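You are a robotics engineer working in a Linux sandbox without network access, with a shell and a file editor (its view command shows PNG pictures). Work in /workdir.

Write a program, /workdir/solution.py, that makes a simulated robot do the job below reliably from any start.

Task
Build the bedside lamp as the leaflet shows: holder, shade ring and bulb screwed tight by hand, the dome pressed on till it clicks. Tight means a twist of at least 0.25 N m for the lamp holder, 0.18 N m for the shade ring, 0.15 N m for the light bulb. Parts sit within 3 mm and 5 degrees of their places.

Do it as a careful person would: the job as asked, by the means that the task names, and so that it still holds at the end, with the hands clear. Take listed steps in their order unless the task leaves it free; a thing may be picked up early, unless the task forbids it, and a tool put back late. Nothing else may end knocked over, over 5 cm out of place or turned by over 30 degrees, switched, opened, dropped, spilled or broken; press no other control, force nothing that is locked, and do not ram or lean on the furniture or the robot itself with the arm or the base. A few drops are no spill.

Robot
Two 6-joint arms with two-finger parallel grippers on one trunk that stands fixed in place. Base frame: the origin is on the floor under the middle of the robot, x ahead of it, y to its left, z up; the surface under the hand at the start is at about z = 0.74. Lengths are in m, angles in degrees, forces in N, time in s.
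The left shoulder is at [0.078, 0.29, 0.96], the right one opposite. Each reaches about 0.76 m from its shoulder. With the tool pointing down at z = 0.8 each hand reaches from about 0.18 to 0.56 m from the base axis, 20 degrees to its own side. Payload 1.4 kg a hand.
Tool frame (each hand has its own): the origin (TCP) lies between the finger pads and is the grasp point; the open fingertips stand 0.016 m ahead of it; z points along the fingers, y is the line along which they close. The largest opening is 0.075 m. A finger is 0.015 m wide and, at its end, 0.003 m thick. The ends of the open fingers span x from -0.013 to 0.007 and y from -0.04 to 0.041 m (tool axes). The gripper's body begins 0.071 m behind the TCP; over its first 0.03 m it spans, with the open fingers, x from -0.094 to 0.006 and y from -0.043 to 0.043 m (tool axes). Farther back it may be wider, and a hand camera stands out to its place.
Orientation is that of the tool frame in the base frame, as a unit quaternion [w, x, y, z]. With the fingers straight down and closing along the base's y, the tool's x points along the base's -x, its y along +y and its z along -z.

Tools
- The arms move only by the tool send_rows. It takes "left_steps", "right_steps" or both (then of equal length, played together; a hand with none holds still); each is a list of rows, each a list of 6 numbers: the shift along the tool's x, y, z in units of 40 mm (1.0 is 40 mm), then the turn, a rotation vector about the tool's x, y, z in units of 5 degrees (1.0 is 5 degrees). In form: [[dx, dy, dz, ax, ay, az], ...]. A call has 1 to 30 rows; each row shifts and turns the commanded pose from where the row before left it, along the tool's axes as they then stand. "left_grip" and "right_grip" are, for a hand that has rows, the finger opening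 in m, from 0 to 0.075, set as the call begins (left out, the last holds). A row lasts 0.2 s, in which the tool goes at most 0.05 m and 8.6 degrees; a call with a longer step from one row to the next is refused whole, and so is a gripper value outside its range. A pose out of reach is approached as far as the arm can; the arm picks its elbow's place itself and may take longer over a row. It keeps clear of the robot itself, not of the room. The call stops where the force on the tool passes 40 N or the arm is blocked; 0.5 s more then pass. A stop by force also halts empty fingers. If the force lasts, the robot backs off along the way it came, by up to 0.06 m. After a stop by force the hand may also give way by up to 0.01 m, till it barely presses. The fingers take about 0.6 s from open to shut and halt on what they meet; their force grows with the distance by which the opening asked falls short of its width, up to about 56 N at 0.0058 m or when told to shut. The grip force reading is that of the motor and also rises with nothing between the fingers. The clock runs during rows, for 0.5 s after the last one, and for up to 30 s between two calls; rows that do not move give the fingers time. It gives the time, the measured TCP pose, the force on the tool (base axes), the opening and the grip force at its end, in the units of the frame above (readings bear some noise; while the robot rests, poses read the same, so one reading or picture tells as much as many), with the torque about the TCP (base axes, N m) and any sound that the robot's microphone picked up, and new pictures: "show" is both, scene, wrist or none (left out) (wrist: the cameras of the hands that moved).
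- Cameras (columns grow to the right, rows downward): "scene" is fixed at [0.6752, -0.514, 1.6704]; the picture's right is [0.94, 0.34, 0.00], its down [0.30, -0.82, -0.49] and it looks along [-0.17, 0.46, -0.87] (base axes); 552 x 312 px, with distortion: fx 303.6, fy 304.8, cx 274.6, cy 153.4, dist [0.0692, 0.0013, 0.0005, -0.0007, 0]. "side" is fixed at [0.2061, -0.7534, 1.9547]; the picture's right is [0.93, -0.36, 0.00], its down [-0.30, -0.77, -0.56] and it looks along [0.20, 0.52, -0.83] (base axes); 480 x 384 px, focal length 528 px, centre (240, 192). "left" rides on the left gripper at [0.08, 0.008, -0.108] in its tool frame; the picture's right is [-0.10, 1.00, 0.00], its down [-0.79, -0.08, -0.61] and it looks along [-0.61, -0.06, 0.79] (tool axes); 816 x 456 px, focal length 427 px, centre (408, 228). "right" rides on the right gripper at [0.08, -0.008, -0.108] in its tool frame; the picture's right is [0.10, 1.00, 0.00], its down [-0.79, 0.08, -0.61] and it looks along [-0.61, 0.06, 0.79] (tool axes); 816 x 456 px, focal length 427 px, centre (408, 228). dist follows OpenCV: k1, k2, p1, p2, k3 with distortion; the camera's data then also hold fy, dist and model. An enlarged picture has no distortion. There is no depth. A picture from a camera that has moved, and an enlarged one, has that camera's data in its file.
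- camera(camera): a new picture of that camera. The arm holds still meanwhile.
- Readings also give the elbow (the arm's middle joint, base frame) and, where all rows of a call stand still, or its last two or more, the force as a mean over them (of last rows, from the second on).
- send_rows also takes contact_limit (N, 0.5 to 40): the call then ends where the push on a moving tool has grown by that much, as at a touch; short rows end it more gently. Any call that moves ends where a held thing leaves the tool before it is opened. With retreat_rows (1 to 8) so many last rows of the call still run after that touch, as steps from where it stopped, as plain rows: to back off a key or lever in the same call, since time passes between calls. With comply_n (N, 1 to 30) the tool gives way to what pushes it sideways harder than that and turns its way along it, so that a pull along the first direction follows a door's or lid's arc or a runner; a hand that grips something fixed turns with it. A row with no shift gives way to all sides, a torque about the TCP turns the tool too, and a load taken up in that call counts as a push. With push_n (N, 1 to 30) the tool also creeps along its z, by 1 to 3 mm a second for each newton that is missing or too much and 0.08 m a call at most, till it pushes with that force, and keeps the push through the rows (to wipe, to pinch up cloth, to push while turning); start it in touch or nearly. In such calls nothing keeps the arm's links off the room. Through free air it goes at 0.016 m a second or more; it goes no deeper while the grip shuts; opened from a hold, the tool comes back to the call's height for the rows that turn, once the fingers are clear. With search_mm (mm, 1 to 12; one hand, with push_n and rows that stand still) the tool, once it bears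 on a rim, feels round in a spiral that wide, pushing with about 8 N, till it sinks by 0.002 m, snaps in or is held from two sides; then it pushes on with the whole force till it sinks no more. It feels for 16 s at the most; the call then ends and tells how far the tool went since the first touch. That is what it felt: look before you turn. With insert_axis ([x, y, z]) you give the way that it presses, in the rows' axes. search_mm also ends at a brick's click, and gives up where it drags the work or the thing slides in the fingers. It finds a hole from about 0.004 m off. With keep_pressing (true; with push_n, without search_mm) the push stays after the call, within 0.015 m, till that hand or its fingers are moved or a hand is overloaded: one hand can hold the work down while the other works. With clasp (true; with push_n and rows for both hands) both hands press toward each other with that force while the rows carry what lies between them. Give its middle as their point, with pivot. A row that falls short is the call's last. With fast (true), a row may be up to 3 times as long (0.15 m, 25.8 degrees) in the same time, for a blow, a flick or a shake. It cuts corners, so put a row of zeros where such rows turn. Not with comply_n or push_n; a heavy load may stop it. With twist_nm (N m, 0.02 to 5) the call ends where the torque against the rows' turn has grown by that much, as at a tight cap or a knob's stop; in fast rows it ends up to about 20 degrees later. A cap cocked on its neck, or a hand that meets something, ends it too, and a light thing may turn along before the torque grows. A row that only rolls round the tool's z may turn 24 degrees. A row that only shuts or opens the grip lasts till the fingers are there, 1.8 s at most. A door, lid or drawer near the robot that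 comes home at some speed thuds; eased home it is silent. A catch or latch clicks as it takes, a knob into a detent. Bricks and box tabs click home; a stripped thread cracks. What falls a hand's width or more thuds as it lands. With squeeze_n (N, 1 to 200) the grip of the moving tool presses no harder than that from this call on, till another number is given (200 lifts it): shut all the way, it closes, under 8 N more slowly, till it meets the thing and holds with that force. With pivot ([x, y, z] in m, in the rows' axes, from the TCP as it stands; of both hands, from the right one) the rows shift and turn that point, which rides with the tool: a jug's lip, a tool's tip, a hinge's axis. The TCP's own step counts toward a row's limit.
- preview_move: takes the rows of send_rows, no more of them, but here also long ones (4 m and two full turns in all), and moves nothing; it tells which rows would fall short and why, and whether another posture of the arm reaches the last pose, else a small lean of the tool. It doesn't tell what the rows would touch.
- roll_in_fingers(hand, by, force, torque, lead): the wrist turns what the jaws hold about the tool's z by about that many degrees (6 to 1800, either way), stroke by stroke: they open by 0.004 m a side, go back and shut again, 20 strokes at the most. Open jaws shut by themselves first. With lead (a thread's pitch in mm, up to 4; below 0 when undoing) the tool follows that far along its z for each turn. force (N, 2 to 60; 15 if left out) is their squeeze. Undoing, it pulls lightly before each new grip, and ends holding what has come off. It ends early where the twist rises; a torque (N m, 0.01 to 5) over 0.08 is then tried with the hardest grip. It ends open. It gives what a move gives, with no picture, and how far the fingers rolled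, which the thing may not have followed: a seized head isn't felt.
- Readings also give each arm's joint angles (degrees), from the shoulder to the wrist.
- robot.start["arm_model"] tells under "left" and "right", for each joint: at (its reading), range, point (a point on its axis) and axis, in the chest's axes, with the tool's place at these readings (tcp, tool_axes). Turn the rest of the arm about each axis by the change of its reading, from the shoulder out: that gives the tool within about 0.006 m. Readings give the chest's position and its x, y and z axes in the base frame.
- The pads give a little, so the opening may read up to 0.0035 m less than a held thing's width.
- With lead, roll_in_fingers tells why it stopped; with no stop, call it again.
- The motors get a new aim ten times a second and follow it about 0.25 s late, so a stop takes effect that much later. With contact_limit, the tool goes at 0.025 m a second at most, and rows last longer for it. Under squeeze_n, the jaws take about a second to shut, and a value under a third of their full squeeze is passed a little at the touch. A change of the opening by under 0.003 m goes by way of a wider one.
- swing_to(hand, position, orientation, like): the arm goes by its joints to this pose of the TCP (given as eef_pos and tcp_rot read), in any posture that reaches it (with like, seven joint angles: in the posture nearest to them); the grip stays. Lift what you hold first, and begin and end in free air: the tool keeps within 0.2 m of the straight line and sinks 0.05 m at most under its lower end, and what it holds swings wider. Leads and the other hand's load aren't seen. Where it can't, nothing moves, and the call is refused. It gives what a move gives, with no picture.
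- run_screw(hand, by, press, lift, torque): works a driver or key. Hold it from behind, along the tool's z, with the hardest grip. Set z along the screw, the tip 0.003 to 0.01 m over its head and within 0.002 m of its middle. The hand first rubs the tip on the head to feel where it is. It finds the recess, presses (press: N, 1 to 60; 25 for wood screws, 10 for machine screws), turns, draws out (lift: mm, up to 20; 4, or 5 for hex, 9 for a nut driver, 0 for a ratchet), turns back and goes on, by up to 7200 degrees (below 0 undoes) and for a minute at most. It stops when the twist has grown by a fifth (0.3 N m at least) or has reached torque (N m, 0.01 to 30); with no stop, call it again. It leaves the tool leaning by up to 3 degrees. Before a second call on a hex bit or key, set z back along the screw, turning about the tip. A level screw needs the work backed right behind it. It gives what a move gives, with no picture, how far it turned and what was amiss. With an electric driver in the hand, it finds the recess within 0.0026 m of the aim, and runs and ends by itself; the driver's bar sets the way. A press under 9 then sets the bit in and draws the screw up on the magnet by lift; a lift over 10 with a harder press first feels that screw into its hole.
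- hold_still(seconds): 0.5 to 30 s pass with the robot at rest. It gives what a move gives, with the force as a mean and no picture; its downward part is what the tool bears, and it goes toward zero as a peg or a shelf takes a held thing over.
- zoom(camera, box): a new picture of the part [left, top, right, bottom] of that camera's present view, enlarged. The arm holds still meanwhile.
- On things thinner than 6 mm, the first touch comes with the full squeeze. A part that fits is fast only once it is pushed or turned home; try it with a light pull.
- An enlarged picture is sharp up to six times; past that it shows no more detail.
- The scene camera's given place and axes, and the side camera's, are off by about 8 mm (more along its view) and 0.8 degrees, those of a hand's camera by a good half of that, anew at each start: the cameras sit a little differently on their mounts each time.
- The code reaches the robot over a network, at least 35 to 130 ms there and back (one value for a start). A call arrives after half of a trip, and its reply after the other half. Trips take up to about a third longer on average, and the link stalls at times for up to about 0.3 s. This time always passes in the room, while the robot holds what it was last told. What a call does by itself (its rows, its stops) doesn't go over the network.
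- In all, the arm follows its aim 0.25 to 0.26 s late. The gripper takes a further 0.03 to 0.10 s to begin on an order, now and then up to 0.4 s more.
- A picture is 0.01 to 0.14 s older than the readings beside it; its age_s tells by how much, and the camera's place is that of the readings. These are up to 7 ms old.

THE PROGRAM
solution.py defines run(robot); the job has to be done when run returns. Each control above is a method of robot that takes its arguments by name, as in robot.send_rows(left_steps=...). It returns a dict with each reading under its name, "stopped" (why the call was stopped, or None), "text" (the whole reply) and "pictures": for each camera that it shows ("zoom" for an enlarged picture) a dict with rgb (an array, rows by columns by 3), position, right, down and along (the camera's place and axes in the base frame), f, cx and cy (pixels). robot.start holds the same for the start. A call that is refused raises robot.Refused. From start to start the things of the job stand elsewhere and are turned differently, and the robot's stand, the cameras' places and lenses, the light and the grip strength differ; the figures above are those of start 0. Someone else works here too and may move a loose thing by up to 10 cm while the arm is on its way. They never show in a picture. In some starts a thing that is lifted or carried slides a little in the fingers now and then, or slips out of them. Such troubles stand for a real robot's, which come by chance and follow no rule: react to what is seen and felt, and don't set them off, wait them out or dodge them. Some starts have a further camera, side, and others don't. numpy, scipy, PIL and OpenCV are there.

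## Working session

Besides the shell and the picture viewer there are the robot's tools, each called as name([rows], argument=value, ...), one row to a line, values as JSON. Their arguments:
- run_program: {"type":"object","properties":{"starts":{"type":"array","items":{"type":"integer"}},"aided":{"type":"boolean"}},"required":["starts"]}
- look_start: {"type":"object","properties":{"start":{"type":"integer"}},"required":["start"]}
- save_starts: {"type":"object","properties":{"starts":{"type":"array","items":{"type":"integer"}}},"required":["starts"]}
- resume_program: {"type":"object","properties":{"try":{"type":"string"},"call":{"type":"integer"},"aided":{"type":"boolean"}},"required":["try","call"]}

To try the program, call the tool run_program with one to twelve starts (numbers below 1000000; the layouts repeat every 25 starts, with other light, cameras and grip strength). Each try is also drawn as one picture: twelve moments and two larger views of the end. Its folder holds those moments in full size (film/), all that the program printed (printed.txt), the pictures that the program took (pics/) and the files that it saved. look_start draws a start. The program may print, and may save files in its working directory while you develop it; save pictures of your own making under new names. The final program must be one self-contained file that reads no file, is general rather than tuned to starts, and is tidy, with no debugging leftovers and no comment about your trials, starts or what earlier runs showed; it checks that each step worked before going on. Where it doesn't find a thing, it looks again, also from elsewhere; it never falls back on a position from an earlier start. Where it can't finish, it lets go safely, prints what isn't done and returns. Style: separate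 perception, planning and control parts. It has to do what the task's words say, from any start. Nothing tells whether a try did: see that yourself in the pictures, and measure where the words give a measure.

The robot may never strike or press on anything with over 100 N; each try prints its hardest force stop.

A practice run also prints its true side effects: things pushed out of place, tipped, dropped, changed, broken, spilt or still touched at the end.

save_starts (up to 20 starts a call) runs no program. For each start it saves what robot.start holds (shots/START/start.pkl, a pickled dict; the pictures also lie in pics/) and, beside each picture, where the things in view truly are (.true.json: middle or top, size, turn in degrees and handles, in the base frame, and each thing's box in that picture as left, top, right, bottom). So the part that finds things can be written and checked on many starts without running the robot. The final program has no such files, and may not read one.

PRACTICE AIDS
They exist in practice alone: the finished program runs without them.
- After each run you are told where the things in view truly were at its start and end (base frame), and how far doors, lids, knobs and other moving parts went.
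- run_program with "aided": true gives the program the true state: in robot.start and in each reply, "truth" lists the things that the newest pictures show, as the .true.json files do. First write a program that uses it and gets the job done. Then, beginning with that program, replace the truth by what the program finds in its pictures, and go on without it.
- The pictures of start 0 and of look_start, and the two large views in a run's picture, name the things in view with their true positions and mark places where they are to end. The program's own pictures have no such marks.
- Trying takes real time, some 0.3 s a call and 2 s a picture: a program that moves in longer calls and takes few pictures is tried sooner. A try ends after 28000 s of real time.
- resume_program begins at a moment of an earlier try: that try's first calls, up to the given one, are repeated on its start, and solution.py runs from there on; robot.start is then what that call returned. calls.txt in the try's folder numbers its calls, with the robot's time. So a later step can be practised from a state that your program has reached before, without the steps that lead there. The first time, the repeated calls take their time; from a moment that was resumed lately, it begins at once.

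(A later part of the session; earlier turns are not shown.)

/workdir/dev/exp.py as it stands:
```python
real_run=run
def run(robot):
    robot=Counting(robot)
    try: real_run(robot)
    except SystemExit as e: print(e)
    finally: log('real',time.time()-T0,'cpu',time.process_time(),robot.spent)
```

run_program(starts=[204,206,208,200,201,205], aided=true)

```text
start 204: the program ran to its end; ended at 1520 s after 702 calls; force stops 0; side effects: none; picture: runs/051_start204/film.png
truly, at the start (base frame, m): lamp foot middle [0.674, -0.045, 0.811], turned -43.0 degrees; foot cover middle [0.427, 0.097, 0.757], turned -79.0 degrees; brass collar middle [0.502, -0.032, 0.745], turned -86.0 degrees; wooden sleeve middle [0.523, 0.219, 0.76], turned 165.0 degrees; green bead middle [0.627, 0.124, 0.752], turned -59.0 degrees; brass collar middle [0.661, 0.271, 0.745], turned 78.0 degrees; dark spacer middle [0.53, -0.208, 0.745], turned 7.0 degrees; lamp shade middle [0.68, -0.362, 0.76], turned -27.0 degrees; lamp holder middle [0.391, -0.21, 0.762], turned 100.0 degrees; shade ring middle [0.513, -0.32, 0.748], turned -85.0 degrees; light bulb middle [0.348, -0.327, 0.778], turned 66.0 degrees; opal dome middle [0.479, -0.462, 0.778], turned -102.0 degrees; bulb stand middle [0.395, -0.32, 0.751], turned -90.0 degrees
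truly, at the end (base frame, m): lamp foot middle [0.434, 0.076, 0.811], turned -52.0 degrees; foot cover middle [0.434, 0.075, 0.759], turned 80.0 degrees; brass collar middle [0.435, -0.005, 0.745], turned -95.0 degrees; wooden sleeve middle [0.579, 0.104, 0.752], turned -68.0 degrees; green bead middle [0.52, 0.179, 0.752], turned -81.0 degrees; brass collar middle [0.433, 0.076, 0.781], turned 138.0 degrees; dark spacer middle [0.53, -0.208, 0.745], turned 7.0 degrees; lamp shade middle [0.68, -0.362, 0.76], turned -27.0 degrees; lamp holder middle [0.391, -0.21, 0.762], turned 100.0 degrees; shade ring middle [0.513, -0.32, 0.748], turned -85.0 degrees; light bulb middle [0.348, -0.327, 0.778], turned 66.0 degrees; opal dome middle [0.479, -0.462, 0.778], turned -102.0 degrees; bulb stand middle [0.395, -0.32, 0.751], turned -90.0 degrees
Step 1 (cover): the left arm did not get there, simulated.
Step 2 (collar): the collar is not where it was.
Step 2 (collar): the left arm did not get there, simulated.
Step 2 (collar): the left arm did not get there, simulated.
Step 3 (sleeve): the left arm did not get there, simulated.
Step 3 (sleeve): no sleeve is found that a hand can take.
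Step 3 (sleeve): no sleeve is found that a hand can take.
Step 3 (sleeve): no sleeve is found that a hand can take.
Step 3 (sleeve): no sleeve is found that a hand can take.
Not done: sleeve, bead, collar, spacer, holder, shade, ring, bulb, dome.

start 206: the program ran to its end; ended at 616 s after 261 calls; force stops 0; side effects: none; picture: runs/051_start206/film.png
truly, at the start (base frame, m): lamp foot middle [0.6, 0.012, 0.811], turned 93.0 degrees; foot cover middle [0.431, 0.029, 0.757], turned -53.0 degrees; brass collar middle [0.492, 0.228, 0.745], turned 92.0 degrees; wooden sleeve middle [0.589, 0.229, 0.76], turned 71.0 degrees; green bead middle [0.336, 0.22, 0.752], turned 99.0 degrees; brass collar middle [0.3, -0.036, 0.745], turned 133.0 degrees; dark spacer middle [0.589, -0.096, 0.745], turned 168.0 degrees; lamp shade middle [0.57, -0.234, 0.76], turned -94.0 degrees; lamp holder middle [0.388, -0.124, 0.762], turned -45.0 degrees; shade ring middle [0.384, -0.225, 0.748], turned 42.0 degrees; light bulb middle [0.296, -0.285, 0.778], turned -91.0 degrees; opal dome middle [0.476, -0.441, 0.778], turned -56.0 degrees; bulb stand middle [0.283, -0.324, 0.751], turned -115.0 degrees
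truly, at the end (base frame, m): lamp foot middle [0.523, 0.146, 0.811], turned 89.0 degrees; foot cover middle [0.475, 0.051, 0.758], turned -15.0 degrees; brass collar middle [0.492, 0.228, 0.745], turned 92.0 degrees; wooden sleeve middle [0.589, 0.229, 0.76], turned 71.0 degrees; green bead middle [0.336, 0.22, 0.752], turned 99.0 degrees; brass collar middle [0.3, -0.036, 0.745], turned 133.0 degrees; dark spacer middle [0.589, -0.096, 0.745], turned 168.0 degrees; lamp shade middle [0.57, -0.234, 0.76], turned -94.0 degrees; lamp holder middle [0.388, -0.124, 0.762], turned -45.0 degrees; shade ring middle [0.384, -0.225, 0.748], turned 42.0 degrees; light bulb middle [0.296, -0.285, 0.778], turned -91.0 degrees; opal dome middle [0.476, -0.441, 0.778], turned -56.0 degrees; bulb stand middle [0.283, -0.324, 0.751], turned -115.0 degrees
Step 1 (cover): the left arm did not get there, simulated.
Step 1 (cover): no cover is found that a hand can take.
Step 1 (cover): no cover is found that a hand can take.
Step 1 (cover): no cover is found that a hand can take.
Step 1 (cover): no cover is found that a hand can take.
Not done: cover, collar, sleeve, bead, collar, spacer, holder, shade, ring, bulb, dome.

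start 208: the program ran to its end; ended at 1831 s after 801 calls; force stops 0; side effects: lamp collar1 was dropped, not set down; lamp bead was dropped, not set down; lamp cover was dropped, not set down; picture: runs/051_start208/film.png
truly, at the start (base frame, m): lamp foot middle [0.64, -0.125, 0.811], turned 106.0 degrees; foot cover middle [0.418, 0.114, 0.757], turned -125.0 degrees; brass collar middle [0.649, 0.081, 0.745], turned -46.0 degrees; wooden sleeve middle [0.532, -0.149, 0.76], turned 40.0 degrees; green bead middle [0.526, 0.267, 0.752], turned 113.0 degrees; brass collar middle [0.344, -0.087, 0.745], turned 37.0 degrees; dark spacer middle [0.569, 0.096, 0.745], turned -116.0 degrees; lamp shade middle [0.607, -0.366, 0.76], turned 86.0 degrees; lamp holder middle [0.44, -0.138, 0.762], turned -130.0 degrees; shade ring middle [0.478, -0.221, 0.748], turned -86.0 degrees; light bulb middle [0.338, -0.278, 0.778], turned 20.0 degrees; opal dome middle [0.397, -0.553, 0.778], turned 111.0 degrees; bulb stand middle [0.347, -0.324, 0.751], turned -89.0 degrees
truly, at the end (base frame, m): lamp foot middle [0.422, -0.037, 0.811], turned 119.0 degrees; foot cover middle [0.422, -0.037, 0.759], turned 3.0 degrees; brass collar middle [0.423, -0.037, 0.781], turned -68.0 degrees; wooden sleeve middle [0.423, -0.038, 0.807], turned 180.0 degrees; green bead middle [0.449, -0.002, 0.773], turned 96.0 degrees; brass collar middle [0.406, -0.061, 0.767], turned 64.0 degrees; dark spacer middle [0.569, 0.096, 0.745], turned -116.0 degrees; lamp shade middle [0.607, -0.366, 0.76], turned 86.0 degrees; lamp holder middle [0.44, -0.138, 0.762], turned -130.0 degrees; shade ring middle [0.478, -0.221, 0.748], turned -86.0 degrees; light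 bulb middle [0.338, -0.278, 0.778], turned 20.0 degrees; opal dome middle [0.397, -0.553, 0.778], turned 111.0 degrees; bulb stand middle [0.347, -0.324, 0.751], turned -89.0 degrees
Step 1 (cover): the left arm did not get there, simulated.
Step 2 (collar): the right arm did not get there, simulated.
Step 2 (collar): the left arm did not get there, simulated.
Step 3 (sleeve): the right arm did not get there, simulated.
Step 4 (bead): the left arm did not get there, simulated.
Step 4 (bead): no bead is found that a hand can take.
Step 4 (bead): no bead is found that a hand can take.
Step 4 (bead): no bead is found that a hand can take.
Step 4 (bead): no bead is found that a hand can take.
Not done: bead, collar, spacer, holder, shade, ring, bulb, dome.

start 200: the program ran to its end; ended at 1667 s after 797 calls; force stops 0; side effects: lamp collar1 was dropped, not set down; lamp bead was dropped, not set down; picture: runs/051_start200/film.png
truly, at the start (base frame, m): lamp foot middle [0.622, 0.121, 0.811], turned 14.0 degrees; foot cover middle [0.36, 0.1, 0.757], turned 83.0 degrees; brass collar middle [0.552, 0.283, 0.745], turned -154.0 degrees; wooden sleeve middle [0.516, 0.233, 0.76], turned 163.0 degrees; green bead middle [0.494, 0.093, 0.752], turned 42.0 degrees; brass collar middle [0.597, 0.344, 0.745], turned -72.0 degrees; dark spacer middle [0.328, -0.015, 0.745], turned 16.0 degrees; lamp shade middle [0.644, -0.146, 0.76], turned -93.0 degrees; lamp holder middle [0.339, -0.125, 0.762], turned -37.0 degrees; shade ring middle [0.494, -0.125, 0.748], turned -123.0 degrees; light bulb middle [0.451, -0.297, 0.778], turned 32.0 degrees; opal dome middle [0.621, -0.361, 0.778], turned 13.0 degrees; bulb stand middle [0.345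, -0.22, 0.751], turned -90.0 degrees
truly, at the end (base frame, m): lamp foot middle [0.413, -0.059, 0.811], turned 27.0 degrees; foot cover middle [0.412, -0.059, 0.759], turned 64.0 degrees; brass collar middle [0.413, -0.059, 0.781], turned 166.0 degrees; wooden sleeve middle [0.413, -0.058, 0.807], turned -77.0 degrees; green bead middle [0.413, -0.059, 0.839], turned 20.0 degrees; brass collar middle [0.413, -0.059, 0.856], turned -38.0 degrees; dark spacer middle [0.413, -0.059, 0.867], turned 29.0 degrees; lamp shade middle [0.644, -0.146, 0.76], turned -93.0 degrees; lamp holder middle [0.339, -0.125, 0.762], turned -37.0 degrees; shade ring middle [0.494, -0.125, 0.748], turned -123.0 degrees; light bulb middle [0.451, -0.297, 0.778], turned 32.0 degrees; opal dome middle [0.621, -0.361, 0.778], turned 13.0 degrees; bulb stand middle [0.345, -0.22, 0.751], turned -90.0 degrees; leaflet middle [0.846, 0.04, 0.873], turned -87.0 degrees
Step 1 (cover): the right arm did not get there, simulated.
Step 2 (collar): the left arm did not get there, simulated.
Step 2 (collar): the left arm did not get there, simulated.
Step 2 (collar): the collar is not where it was.
Step 3 (sleeve): the left arm did not get there, simulated.
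Step 4 (bead): the left arm did not get there, simulated.
Step 6 (spacer): the left arm did not get there, simulated.
early part done

start 201: the program ran to its end; ended at 1974 s after 1067 calls; force stops 0; side effects: none; picture: runs/051_start201/film.png
truly, at the start (base frame, m): lamp foot middle [0.592, -0.075, 0.811], turned 105.0 degrees; foot cover middle [0.331, 0.02, 0.757], turned 34.0 degrees; brass collar middle [0.564, 0.245, 0.745], turned -131.0 degrees; wooden sleeve middle [0.368, 0.251, 0.76], turned 137.0 degrees; green bead middle [0.467, -0.102, 0.752], turned -67.0 degrees; brass collar middle [0.489, 0.049, 0.745], turned -70.0 degrees; dark spacer middle [0.447, 0.357, 0.745], turned -163.0 degrees; lamp shade middle [0.533, -0.24, 0.76], turned -82.0 degrees; lamp holder middle [0.351, -0.124, 0.762], turned 100.0 degrees; shade ring middle [0.402, -0.244, 0.748], turned -20.0 degrees; light bulb middle [0.299, -0.39, 0.778], turned 53.0 degrees; opal dome middle [0.445, -0.46, 0.778], turned -145.0 degrees; bulb stand middle [0.295, -0.27, 0.751], turned -90.0 degrees
truly, at the end (base frame, m): lamp foot middle [0.44, 0.052, 0.811], turned 127.0 degrees; foot cover middle [0.441, 0.051, 0.759], turned 30.0 degrees; brass collar middle [0.441, 0.052, 0.781], turned -157.0 degrees; wooden sleeve middle [0.441, 0.052, 0.807], turned 106.0 degrees; green bead middle [0.44, 0.051, 0.839], turned -59.0 degrees; brass collar middle [0.441, 0.052, 0.856], turned -50.0 degrees; dark spacer middle [0.44, 0.052, 0.867], turned 153.0 degrees; lamp shade middle [0.516, -0.028, 0.772], turned 150.0 degrees; lamp holder middle [0.44, 0.052, 0.894], turned -21.0 degrees; shade ring middle [0.402, -0.244, 0.748], turned -20.0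 degrees; light bulb middle [0.299, -0.39, 0.778], turned 53.0 degrees; opal dome middle [0.445, -0.46, 0.778], turned -145.0 degrees; bulb stand middle [0.295, -0.27, 0.751], turned -90.0 degrees
Step 1 (cover): the lamp is not seen under the cover.
Step 7 (holder): the left arm did not get there, simulated.
Step 8 (shade): the right arm did not get there, simulated.
Step 8 (shade): no shade is found that a hand can take.
Step 8 (shade): no shade is found that a hand can take.
Step 8 (shade): no shade is found that a hand can take.
Step 8 (shade): no shade is found that a hand can take.
Not done: shade, ring, bulb, dome.

start 205: the program ran to its end; ended at 2741 s after 1510 calls; force stops 1, the hardest at 40 N; side effects: none; picture: runs/051_start205/film.png
truly, at the start (base frame, m): lamp foot middle [0.459, -0.064, 0.811], turned -32.0 degrees; foot cover middle [0.46, 0.13, 0.757], turned 94.0 degrees; brass collar middle [0.724, 0.156, 0.745], turned -14.0 degrees; wooden sleeve middle [0.641, 0.241, 0.76], turned 117.0 degrees; green bead middle [0.658, -0.093, 0.752], turned 37.0 degrees; brass collar middle [0.596, 0.03, 0.745], turned 162.0 degrees; dark spacer middle [0.469, 0.261, 0.745], turned -170.0 degrees; lamp shade middle [0.649, -0.265, 0.76], turned 83.0 degrees; lamp holder middle [0.377, -0.224, 0.762], turned -83.0 degrees; shade ring middle [0.452, -0.328, 0.748], turned 16.0 degrees; light bulb middle [0.484, -0.204, 0.783], turned -99.0 degrees; opal dome middle [0.466, -0.506, 0.778], turned 38.0 degrees; bulb stand middle [0.484, -0.204, 0.751], turned -99.0 degrees
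truly, at the end (base frame, m): lamp foot middle [0.435, -0.043, 0.811], turned -41.0 degrees; foot cover middle [0.435, -0.043, 0.759], turned 68.0 degrees; brass collar middle [0.435, -0.042, 0.856], turned -53.0 degrees; wooden sleeve middle [0.434, -0.043, 0.807], turned 72.0 degrees; green bead middle [0.435, -0.043, 0.839], turned 44.0 degrees; brass collar middle [0.435, -0.043, 0.781], turned 137.0 degrees; dark spacer middle [0.435, -0.042, 0.867], turned 136.0 degrees; lamp shade middle [0.436, -0.042, 0.908], turned -99.0 degrees; lamp holder middle [0.435, -0.043, 0.894], turned 99.0 degrees; shade ring middle [0.435, -0.043, 0.899], turned -155.0 degrees; light bulb middle [0.435, -0.043, 0.931], turned 83.0 degrees; opal dome middle [0.436, -0.042, 0.959], turned 102.0 degrees; bulb stand middle [0.484, -0.217, 0.751], turned -101.0 degrees
Step 6 (spacer): the spacer is not where it was.
Step 7 (holder): the right arm did not get there, simulated.
Step 8 (shade): the right arm did not get there, simulated.
Step 9 (ring): the right arm did not get there, simulated.
Step 10 (bulb): the right arm did not get there, simulated.
Step 11 (dome): the right arm did not get there, simulated.
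The lamp is built.
```

```bash
cd /workdir && ls && cat build.sh && wc -l src/* && for s in 200 201 204 205 206 208; do echo "== $s"; grep -E "^(TROUBLE|SLID|DROPP|HANDOVER|handed|PUT|RECOUNT|NO POST|  TEXT|!!|  gap)" runs/051_start$s/log.txt | cut -c1-180; done
```

```text
build.sh
dev
pics
runs
shots
solution.py
src
start0
view
#!/bin/bash
cd /workdir
if [ "$1" = final ]; then cat src/*.py | grep -v "#dev$" > solution.py; else cat src/*.py dev/harness.py ${@:-dev/exp.py} > solution.py; fi
python -c "exec(open('/workdir/solution.py').read())"
   424 src/a_head.py
   567 src/b_see.py
   364 src/c_plan.py
   257 src/d_move.py
   755 src/e_job.py
  2367 total
== 200
DROPPING cover 6 18 [387.1  81.3 850.1] lamp [414.  -60.7 740. ]
  TEXT 215.4 heard: thud
DROPPED cover [384.  78. 740.] tilt 0 yaw 79.0
TROUBLE cover the right arm did not get there, simulated t 183.2 219.2 ['build:2350', 'perform:2475', 'perform:2300', 'lead_in:2158', 'goto:1883']
RECOUNT right [ 0.4  0.6 -1.8  0.5  0.3  0.1]
DROPPING collar 13 28 [540.5  78.9 875.5] lamp [411.8 -57.  740. ]
  TEXT 473.9 heard: thud
DROPPED collar [552. 283. 740.] tilt 0 yaw -154.0; collar [537.  81. 740.] tilt 0 yaw -102.0
TROUBLE collar the left arm did not get there, simulated t 477.9 443.0 ['build:2350', 'perform:2475', 'perform:2300', 'lead_in:2158', 'goto:1883']
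DROPPING collar 8 19 [488.3  -8.2 870.2] lamp [411.3 -57.9 740. ]
  TEXT 626.9 heard: thud
DROPPED collar [552. 283. 740.] tilt 0 yaw -154.0; collar [481.  -4. 740.] tilt 0 yaw -113.0
TROUBLE collar the left arm did not get there, simulated t 630.9 586.5 ['build:2350', 'perform:2475', 'perform:2300', 'lead_in:2158', 'goto:1883']
RECOUNT left [-1.2 -1.6  0.3  0.7 -0.6 -0.1]
TROUBLE collar the collar is not where it was t 770.9 748.5 ['build:2350', 'perform:2475', 'perform:2299', 'pick:1943', 'lift:2002', 'reach_for:1912', 'refit:1841']
DROPPING sleeve 13 23 [478.3  30.9 924.4] lamp [412.6 -60.1 740. ]
  TEXT 951.8 heard: thud
DROPPED sleeve [368. 164. 737.] tilt 90 yaw -140.0
TROUBLE sleeve the left arm did not get there, simulated t 955.6 897.7 ['build:2350', 'perform:2475', 'perform:2300', 'lead_in:2158', 'goto:1883']
RECOUNT left [ 1.1  0.5 -0.5 -0.3  1.2  0.3]
DROPPING bead 9 18 [472.8  11.9 927.2] lamp [412.7 -59.3 740. ]
  TEXT 1182.4 heard: thud
DROPPED bead [405. 109. 740.] tilt 0 yaw 33.0
TROUBLE bead the left arm did not get there, simulated t 1187.2 1134.1 ['build:2350', 'perform:2475', 'perform:2300', 'lead_in:2158', 'goto:1883']
DROPPING spacer 6 18 [349.9 -24.8 849.7] lamp [413.1 -60.2 740. ]
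  TEXT 1482.1 heard: thud
DROPPED spacer [331.  -7. 740.] tilt 0 yaw 28.0
TROUBLE spacer the left arm did not get there, simulated t 1487.1 1457.6 ['build:2350', 'perform:2475', 'perform:2300', 'lead_in:2158', 'goto:1883']
RECOUNT left [-1.  -1.4 -0.3  1.2 -0.4 -0.8]
== 201
TROUBLE cover the lamp is not seen under the cover t 185.4 170.5 ['build:2350', 'perform:2475', 'perform:2300', 'lead_in:2161', 'gauge:2146']
PUT collar [420.  200.  745.6] [  0.   0. 100.] collar [528. -24. 776.] tilt 0 yaw -162.0; collar [418. 200. 740.] tilt 0 yaw -30.0
DROPPING holder 9 26 [389.5 -97.6 859.4] lamp [443.3  53.  740. ]
  TEXT 827.9 heard: thud
DROPPED holder [327. -76. 726.] tilt 100 yaw 67.0
TROUBLE holder the left arm did not get there, simulated t 832.4 805.5 ['build:2350', 'perform:2475', 'perform:2300', 'lead_in:2158', 'goto:1883']
RECOUNT left [-2.  -1.6  1.1 -0.2 -1.6 -0.2]
PUT holder [320.    0.  761.7] [ 25.6  95.4 -15.6] holder [320.   1. 732.] tilt 100 yaw -16.0
SLID holder
PUT holder [320.    0.  761.8] [  0.   0. 100.] holder [318.   1. 740.] tilt 0 yaw -115.0
DROPPING shade 16 22 [461.3  24.4 935.4] lamp [442.   51.3 740. ]
DROPPED shade [516. -28. 737.] tilt 170 yaw 150.0
TROUBLE shade the right arm did not get there, simulated t 1454.8 1462.4 ['build:2350', 'perform:2475', 'perform:2300', 'lead_in:2158', 'goto:1883']
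RECOUNT right [-0.8 -1.9  1.3 -0.7 -1.2  0.2]
TROUBLE shade no shade is found that a hand can take t 1563.8 1572.3 ['build:2350', 'perform:2475', 'perform:2299', 'pick:1950']
TROUBLE shade no shade is found that a hand can take t 1687.3 1695.8 ['build:2350', 'perform:2475', 'perform:2299', 'pick:1950']
TROUBLE shade no shade is found that a hand can take t 1813.9 1822.4 ['build:2350', 'perform:2475', 'perform:2299', 'pick:1950']
TROUBLE shade no shade is found that a hand can take t 1934.0 1942.4 ['build:2350', 'perform:2475', 'perform:2299', 'pick:1950']
== 204
DROPPING cover 12 17 [550.5  40.7 907.3] lamp [555.6  42.  740. ]
DROPPED cover [450.  88. 736.] tilt 177 yaw -169.0
TROUBLE cover the left arm did not get there, simulated t 219.0 185.3 ['build:2350', 'perform:2475', 'perform:2300', 'lead_in:2158', 'goto:1883']
HANDOVER left [367.6  87.5 958.9] [-70.1 -71.1  -4.7] [  2.6  29.7 102.9  60.7  35.3  26.9] t 387.8 F [-4.2, -1.2, -1.0] M [0.13, -0.05, -0.05] gap 0.003  cover [370.  90. 885.] ti
PUT cover [ 420. -100.  757.] [  0.   0. 100.] cover [419. -99. 740.] tilt 0 yaw 72.0
TROUBLE collar the collar is not where it was t 563.5 576.6 ['build:2350', 'perform:2475', 'perform:2299', 'pick:1943', 'lift:2002', 'reach_for:1912', 'refit:1841']
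DROPPING collar 11 21 [553.2 124.2 912.5] lamp [434.2  72.9 740. ]
  TEXT 706.4 heard: thud
DROPPED collar [435.  -5. 740.] tilt 0 yaw -95.0; collar [549. 126. 740.] tilt 0 yaw 61.0
TROUBLE collar the left arm did not get there, simulated t 710.4 661.3 ['build:2350', 'perform:2475', 'perform:2300', 'lead_in:2158', 'goto:1883']
RECOUNT left [-1.5 -0.4  0.9 -0.4 -1.  -0.9]
DROPPING collar 13 18 [433.2  74.3 912.9] lamp [435.3  73.  740. ]
  TEXT 858.9 heard: thud
DROPPED collar [435.  -5. 740.] tilt 0 yaw -95.0; collar [538. 110. 740.] tilt 0 yaw 161.0
TROUBLE collar the left arm did not get there, simulated t 862.9 815.9 ['build:2350', 'perform:2475', 'perform:2300', 'lead_in:2158', 'goto:1883']
RECOUNT left [ 0.4 -1.6  1.4 -0.3  1.  -0.1]
DROPPING sleeve 14 19 [431.7  75.6 910.6] lamp [434.   73.2 740. ]
  TEXT 1085.5 heard: thud
DROPPED sleeve [579. 104. 736.] tilt 90 yaw -68.0
TROUBLE sleeve the left arm did not get there, simulated t 1089.5 1031.5 ['build:2350', 'perform:2475', 'perform:2300', 'lead_in:2158', 'goto:1883']
PUT bead [520. 175. 752.] [  0.   0. 100.] bead [520. 179. 740.] tilt 0 yaw -81.0
TROUBLE sleeve no sleeve is found that a hand can take t 1261.6 1200.7 ['build:2350', 'perform:2475', 'perform:2299', 'pick:1950']
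TROUBLE sleeve no sleeve is found that a hand can take t 1339.9 1343.2 ['build:2350', 'perform:2475', 'perform:2299', 'pick:1950']
TROUBLE sleeve no sleeve is found that a hand can take t 1425.4 1428.7 ['build:2350', 'perform:2475', 'perform:2299', 'pick:1950']
TROUBLE sleeve no sleeve is found that a hand can take t 1500.3 1503.4 ['build:2350', 'perform:2475', 'perform:2299', 'pick:1950']
== 205
TROUBLE spacer the spacer is not where it was t 489.7 464.7 ['build:2350', 'perform:2475', 'perform:2299', 'pick:1943', 'lift:2002', 'reach_for:1912', 'refit:1841']
DROPPING holder 11 25 [ 443.3 -150.2  911.7] lamp [438.  -45.8 740. ]
  TEXT 657.8 heard: thud
DROPPED holder [ 329. -316.  740.] tilt 0 yaw -40.0
TROUBLE holder the right arm did not get there, simulated t 638.3 662.4 ['build:2350', 'perform:2475', 'perform:2300', 'lead_in:2158', 'goto:1883']
RECOUNT right [ 0.8  1.  -1.4  0.4  0.7 -0.3]
DROPPING shade 15 25 [ 473.1 -134.6  967.2] lamp [438.9 -44.5 740. ]
DROPPED shade [ 470. -124.  734.] tilt 17 yaw 110.0
TROUBLE shade the right arm did not get there, simulated t 859.0 1189.5 ['build:2350', 'perform:2475', 'perform:2300', 'lead_in:2158', 'goto:1883']
RECOUNT right [-0.  -1.8  1.3 -0.7 -0.2  0.7]
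SLID ring
PUT ring [ 445. -325.  748.] [  0.   0. 100.] ring [ 446. -323.  740.] tilt 0 yaw 16.0
DROPPING ring 11 32 [ 483.7 -238.7  855.5] lamp [438.3 -45.5 740. ]
DROPPED ring [ 477. -244.  735.] tilt 49 yaw 51.0
TROUBLE ring the right arm did not get there, simulated t 1368.5 1461.0 ['build:2350', 'perform:2475', 'perform:2300', 'lead_in:2158', 'goto:1883']
RECOUNT right [ 0.  -0.  -2.7  0.1 -1.2 -0.2]
PUT dome [ 420. -425.  778.] [  0.   0. 100.] dome [ 422. -425.  740.] tilt 0 yaw 46.0
SLID bulb
PUT bulb [ 545.  -325.   778.1] [  0.   0. 100.] bulb [ 548. -326.  740.] tilt 0 yaw -162.0
DROPPING bulb 8 25 [ 562.7 -252.1  861.3] lamp [434.  -41.2 740. ]
  TEXT 2023.4 heard: thud
DROPPED bulb [ 546. -271.  726.] tilt 79 yaw -173.0
TROUBLE bulb the right arm did not get there, simulated t 1674.9 2028.4 ['build:2350', 'perform:2475', 'perform:2300', 'lead_in:2158', 'goto:1883']
RECOUNT right [ 0.6  0.6 -1.3  0.9  0.6 -0.1]
PUT bulb [ 545.  -325.   759.4] [25.4 94.7 19.9] bulb [ 535. -322.  721.] tilt 79 yaw -3.0
  TEXT 2225.1 stopped in row 1 (right hand): the force on the tool passed its limit at 40 N (the readings are from after the stop); the commanded pose is now the measured onestoppe
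DROPPING dome 10 28 [ 492.9 -331.7  920.3] lamp [434.7 -42.1 740. ]
  TEXT 2527.2 heard: thud
DROPPED dome [ 485. -330.  740.] tilt 0 yaw 61.0
TROUBLE dome the right arm did not get there, simulated t 2274.9 2530.3 ['build:2350', 'perform:2475', 'perform:2300', 'lead_in:2158', 'goto:1883']
RECOUNT right [-0.6 -1.8  0.6  1.   0.4  0.3]
  TEXT 2716.6 heard: snap
== 206
DROPPING cover 11 17 [506.8 116.6 911.6] lamp [522.9 142.9 740. ]
DROPPED cover [475.  51. 737.] tilt 177 yaw -15.0
TROUBLE cover the left arm did not get there, simulated t 190.8 87.9 ['build:2350', 'perform:2475', 'perform:2300', 'lead_in:2158', 'goto:1883']
RECOUNT left [ 0.5 -0.9  0.6 -0.4  1.4  0.2]
TROUBLE cover no cover is found that a hand can take t 285.8 296.4 ['build:2350', 'perform:2475', 'perform:2299', 'pick:1950']
TROUBLE cover no cover is found that a hand can take t 388.7 391.6 ['build:2350', 'perform:2475', 'perform:2299', 'pick:1950']
TROUBLE cover no cover is found that a hand can take t 489.4 492.2 ['build:2350', 'perform:2475', 'perform:2299', 'pick:1950']
TROUBLE cover no cover is found that a hand can take t 583.9 586.8 ['build:2350', 'perform:2475', 'perform:2299', 'pick:1950']
== 208
DROPPING cover 12 17 [425.1 -18.5 899.7] lamp [424.5 -37.7 740. ]
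DROPPED cover [433.  72. 736.] tilt 177 yaw 125.0
TROUBLE cover the left arm did not get there, simulated t 218.0 183.5 ['build:2350', 'perform:2475', 'perform:2300', 'lead_in:2158', 'goto:1883']
RECOUNT left [ 1.2 -0.3  1.8 -1.1  0.   0.2]
HANDOVER right [372.7 -90.9 964. ] [-69.3  71.9  -4.6] [ 9.4 28.5 86.6 55.4 26.9 40.8] t 403.8 F [0.8, 0.0, 0.0] M [-0.05, -0.09, 0.02] gap 0.004  cover [372. -89. 875.] tilt 93 ya
PUT cover [445. 125. 757.] [  0.   0. 100.] cover [453. 125. 740.] tilt 0 yaw 22.0
DROPPING collar 10 15 [410.3 -45.1 901.9] lamp [423.  -38.2 740. ]
DROPPED collar [649.  81. 740.] tilt 0 yaw -46.0; collar [ 283. -113.  740.] tilt 0 yaw 40.0
TROUBLE collar the right arm did not get there, simulated t 550.8 579.7 ['build:2350', 'perform:2475', 'perform:2300', 'lead_in:2158', 'goto:1883']
RECOUNT right [-0.1 -1.8  2.2 -1.2 -0.4  1. ]
RECOUNT right [ 0.4  1.4  0.3 -0.   0.3  0.3]
DROPPING collar 13 18 [408.3 -55.5 906.7] lamp [422.7 -39.5 740. ]
  TEXT 741.9 heard: thud
DROPPED collar [649.  81. 740.] tilt 0 yaw -46.0; collar [406. -61. 761.] tilt 0 yaw 64.0
TROUBLE collar the left arm did not get there, simulated t 746.1 706.7 ['build:2350', 'perform:2475', 'perform:2300', 'lead_in:2158', 'goto:1883']
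RECOUNT left [-0.4 -3.4  0.3  0.5  1.1 -0. ]
DROPPING sleeve 13 18 [417.6 -36.1 912.5] lamp [422.9 -37.8 740. ]
  TEXT 993.6 heard: thud
DROPPED sleeve [407.  40. 736.] tilt 50 yaw 47.0
TROUBLE sleeve the right arm did not get there, simulated t 966.2 997.4 ['build:2350', 'perform:2475', 'perform:2300', 'lead_in:2158', 'goto:1883']
RECOUNT right [ 0.2 -1.3  0.8 -0.1  1.2 -0.1]
PUT sleeve [395.  100.  751.8] [86.6 50.   0. ] sleeve [395. 101. 735.] tilt 90 yaw 119.0
DROPPING bead 16 23 [449.3  -3.7 910.2] lamp [421.8 -37.9 740. ]
  TEXT 1291.2 heard: thud
DROPPED bead [449.  -2. 761.] tilt 0 yaw 96.0
TROUBLE bead the left arm did not get there, simulated t 1296.0 1220.7 ['build:2350', 'perform:2475', 'perform:2300', 'lead_in:2158', 'goto:1883']
TROUBLE bead no bead is found that a hand can take t 1401.6 1411.2 ['build:2350', 'perform:2475', 'perform:2299', 'pick:1950']
TROUBLE bead no bead is found that a hand can take t 1529.0 1538.5 ['build:2350', 'perform:2475', 'perform:2299', 'pick:1950']
TROUBLE bead no bead is found that a hand can take t 1662.6 1672.4 ['build:2350', 'perform:2475', 'perform:2299', 'pick:1950']
TROUBLE bead no bead is found that a hand can take t 1786.7 1796.2 ['build:2350', 'perform:2475', 'perform:2299', 'pick:1950']
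```

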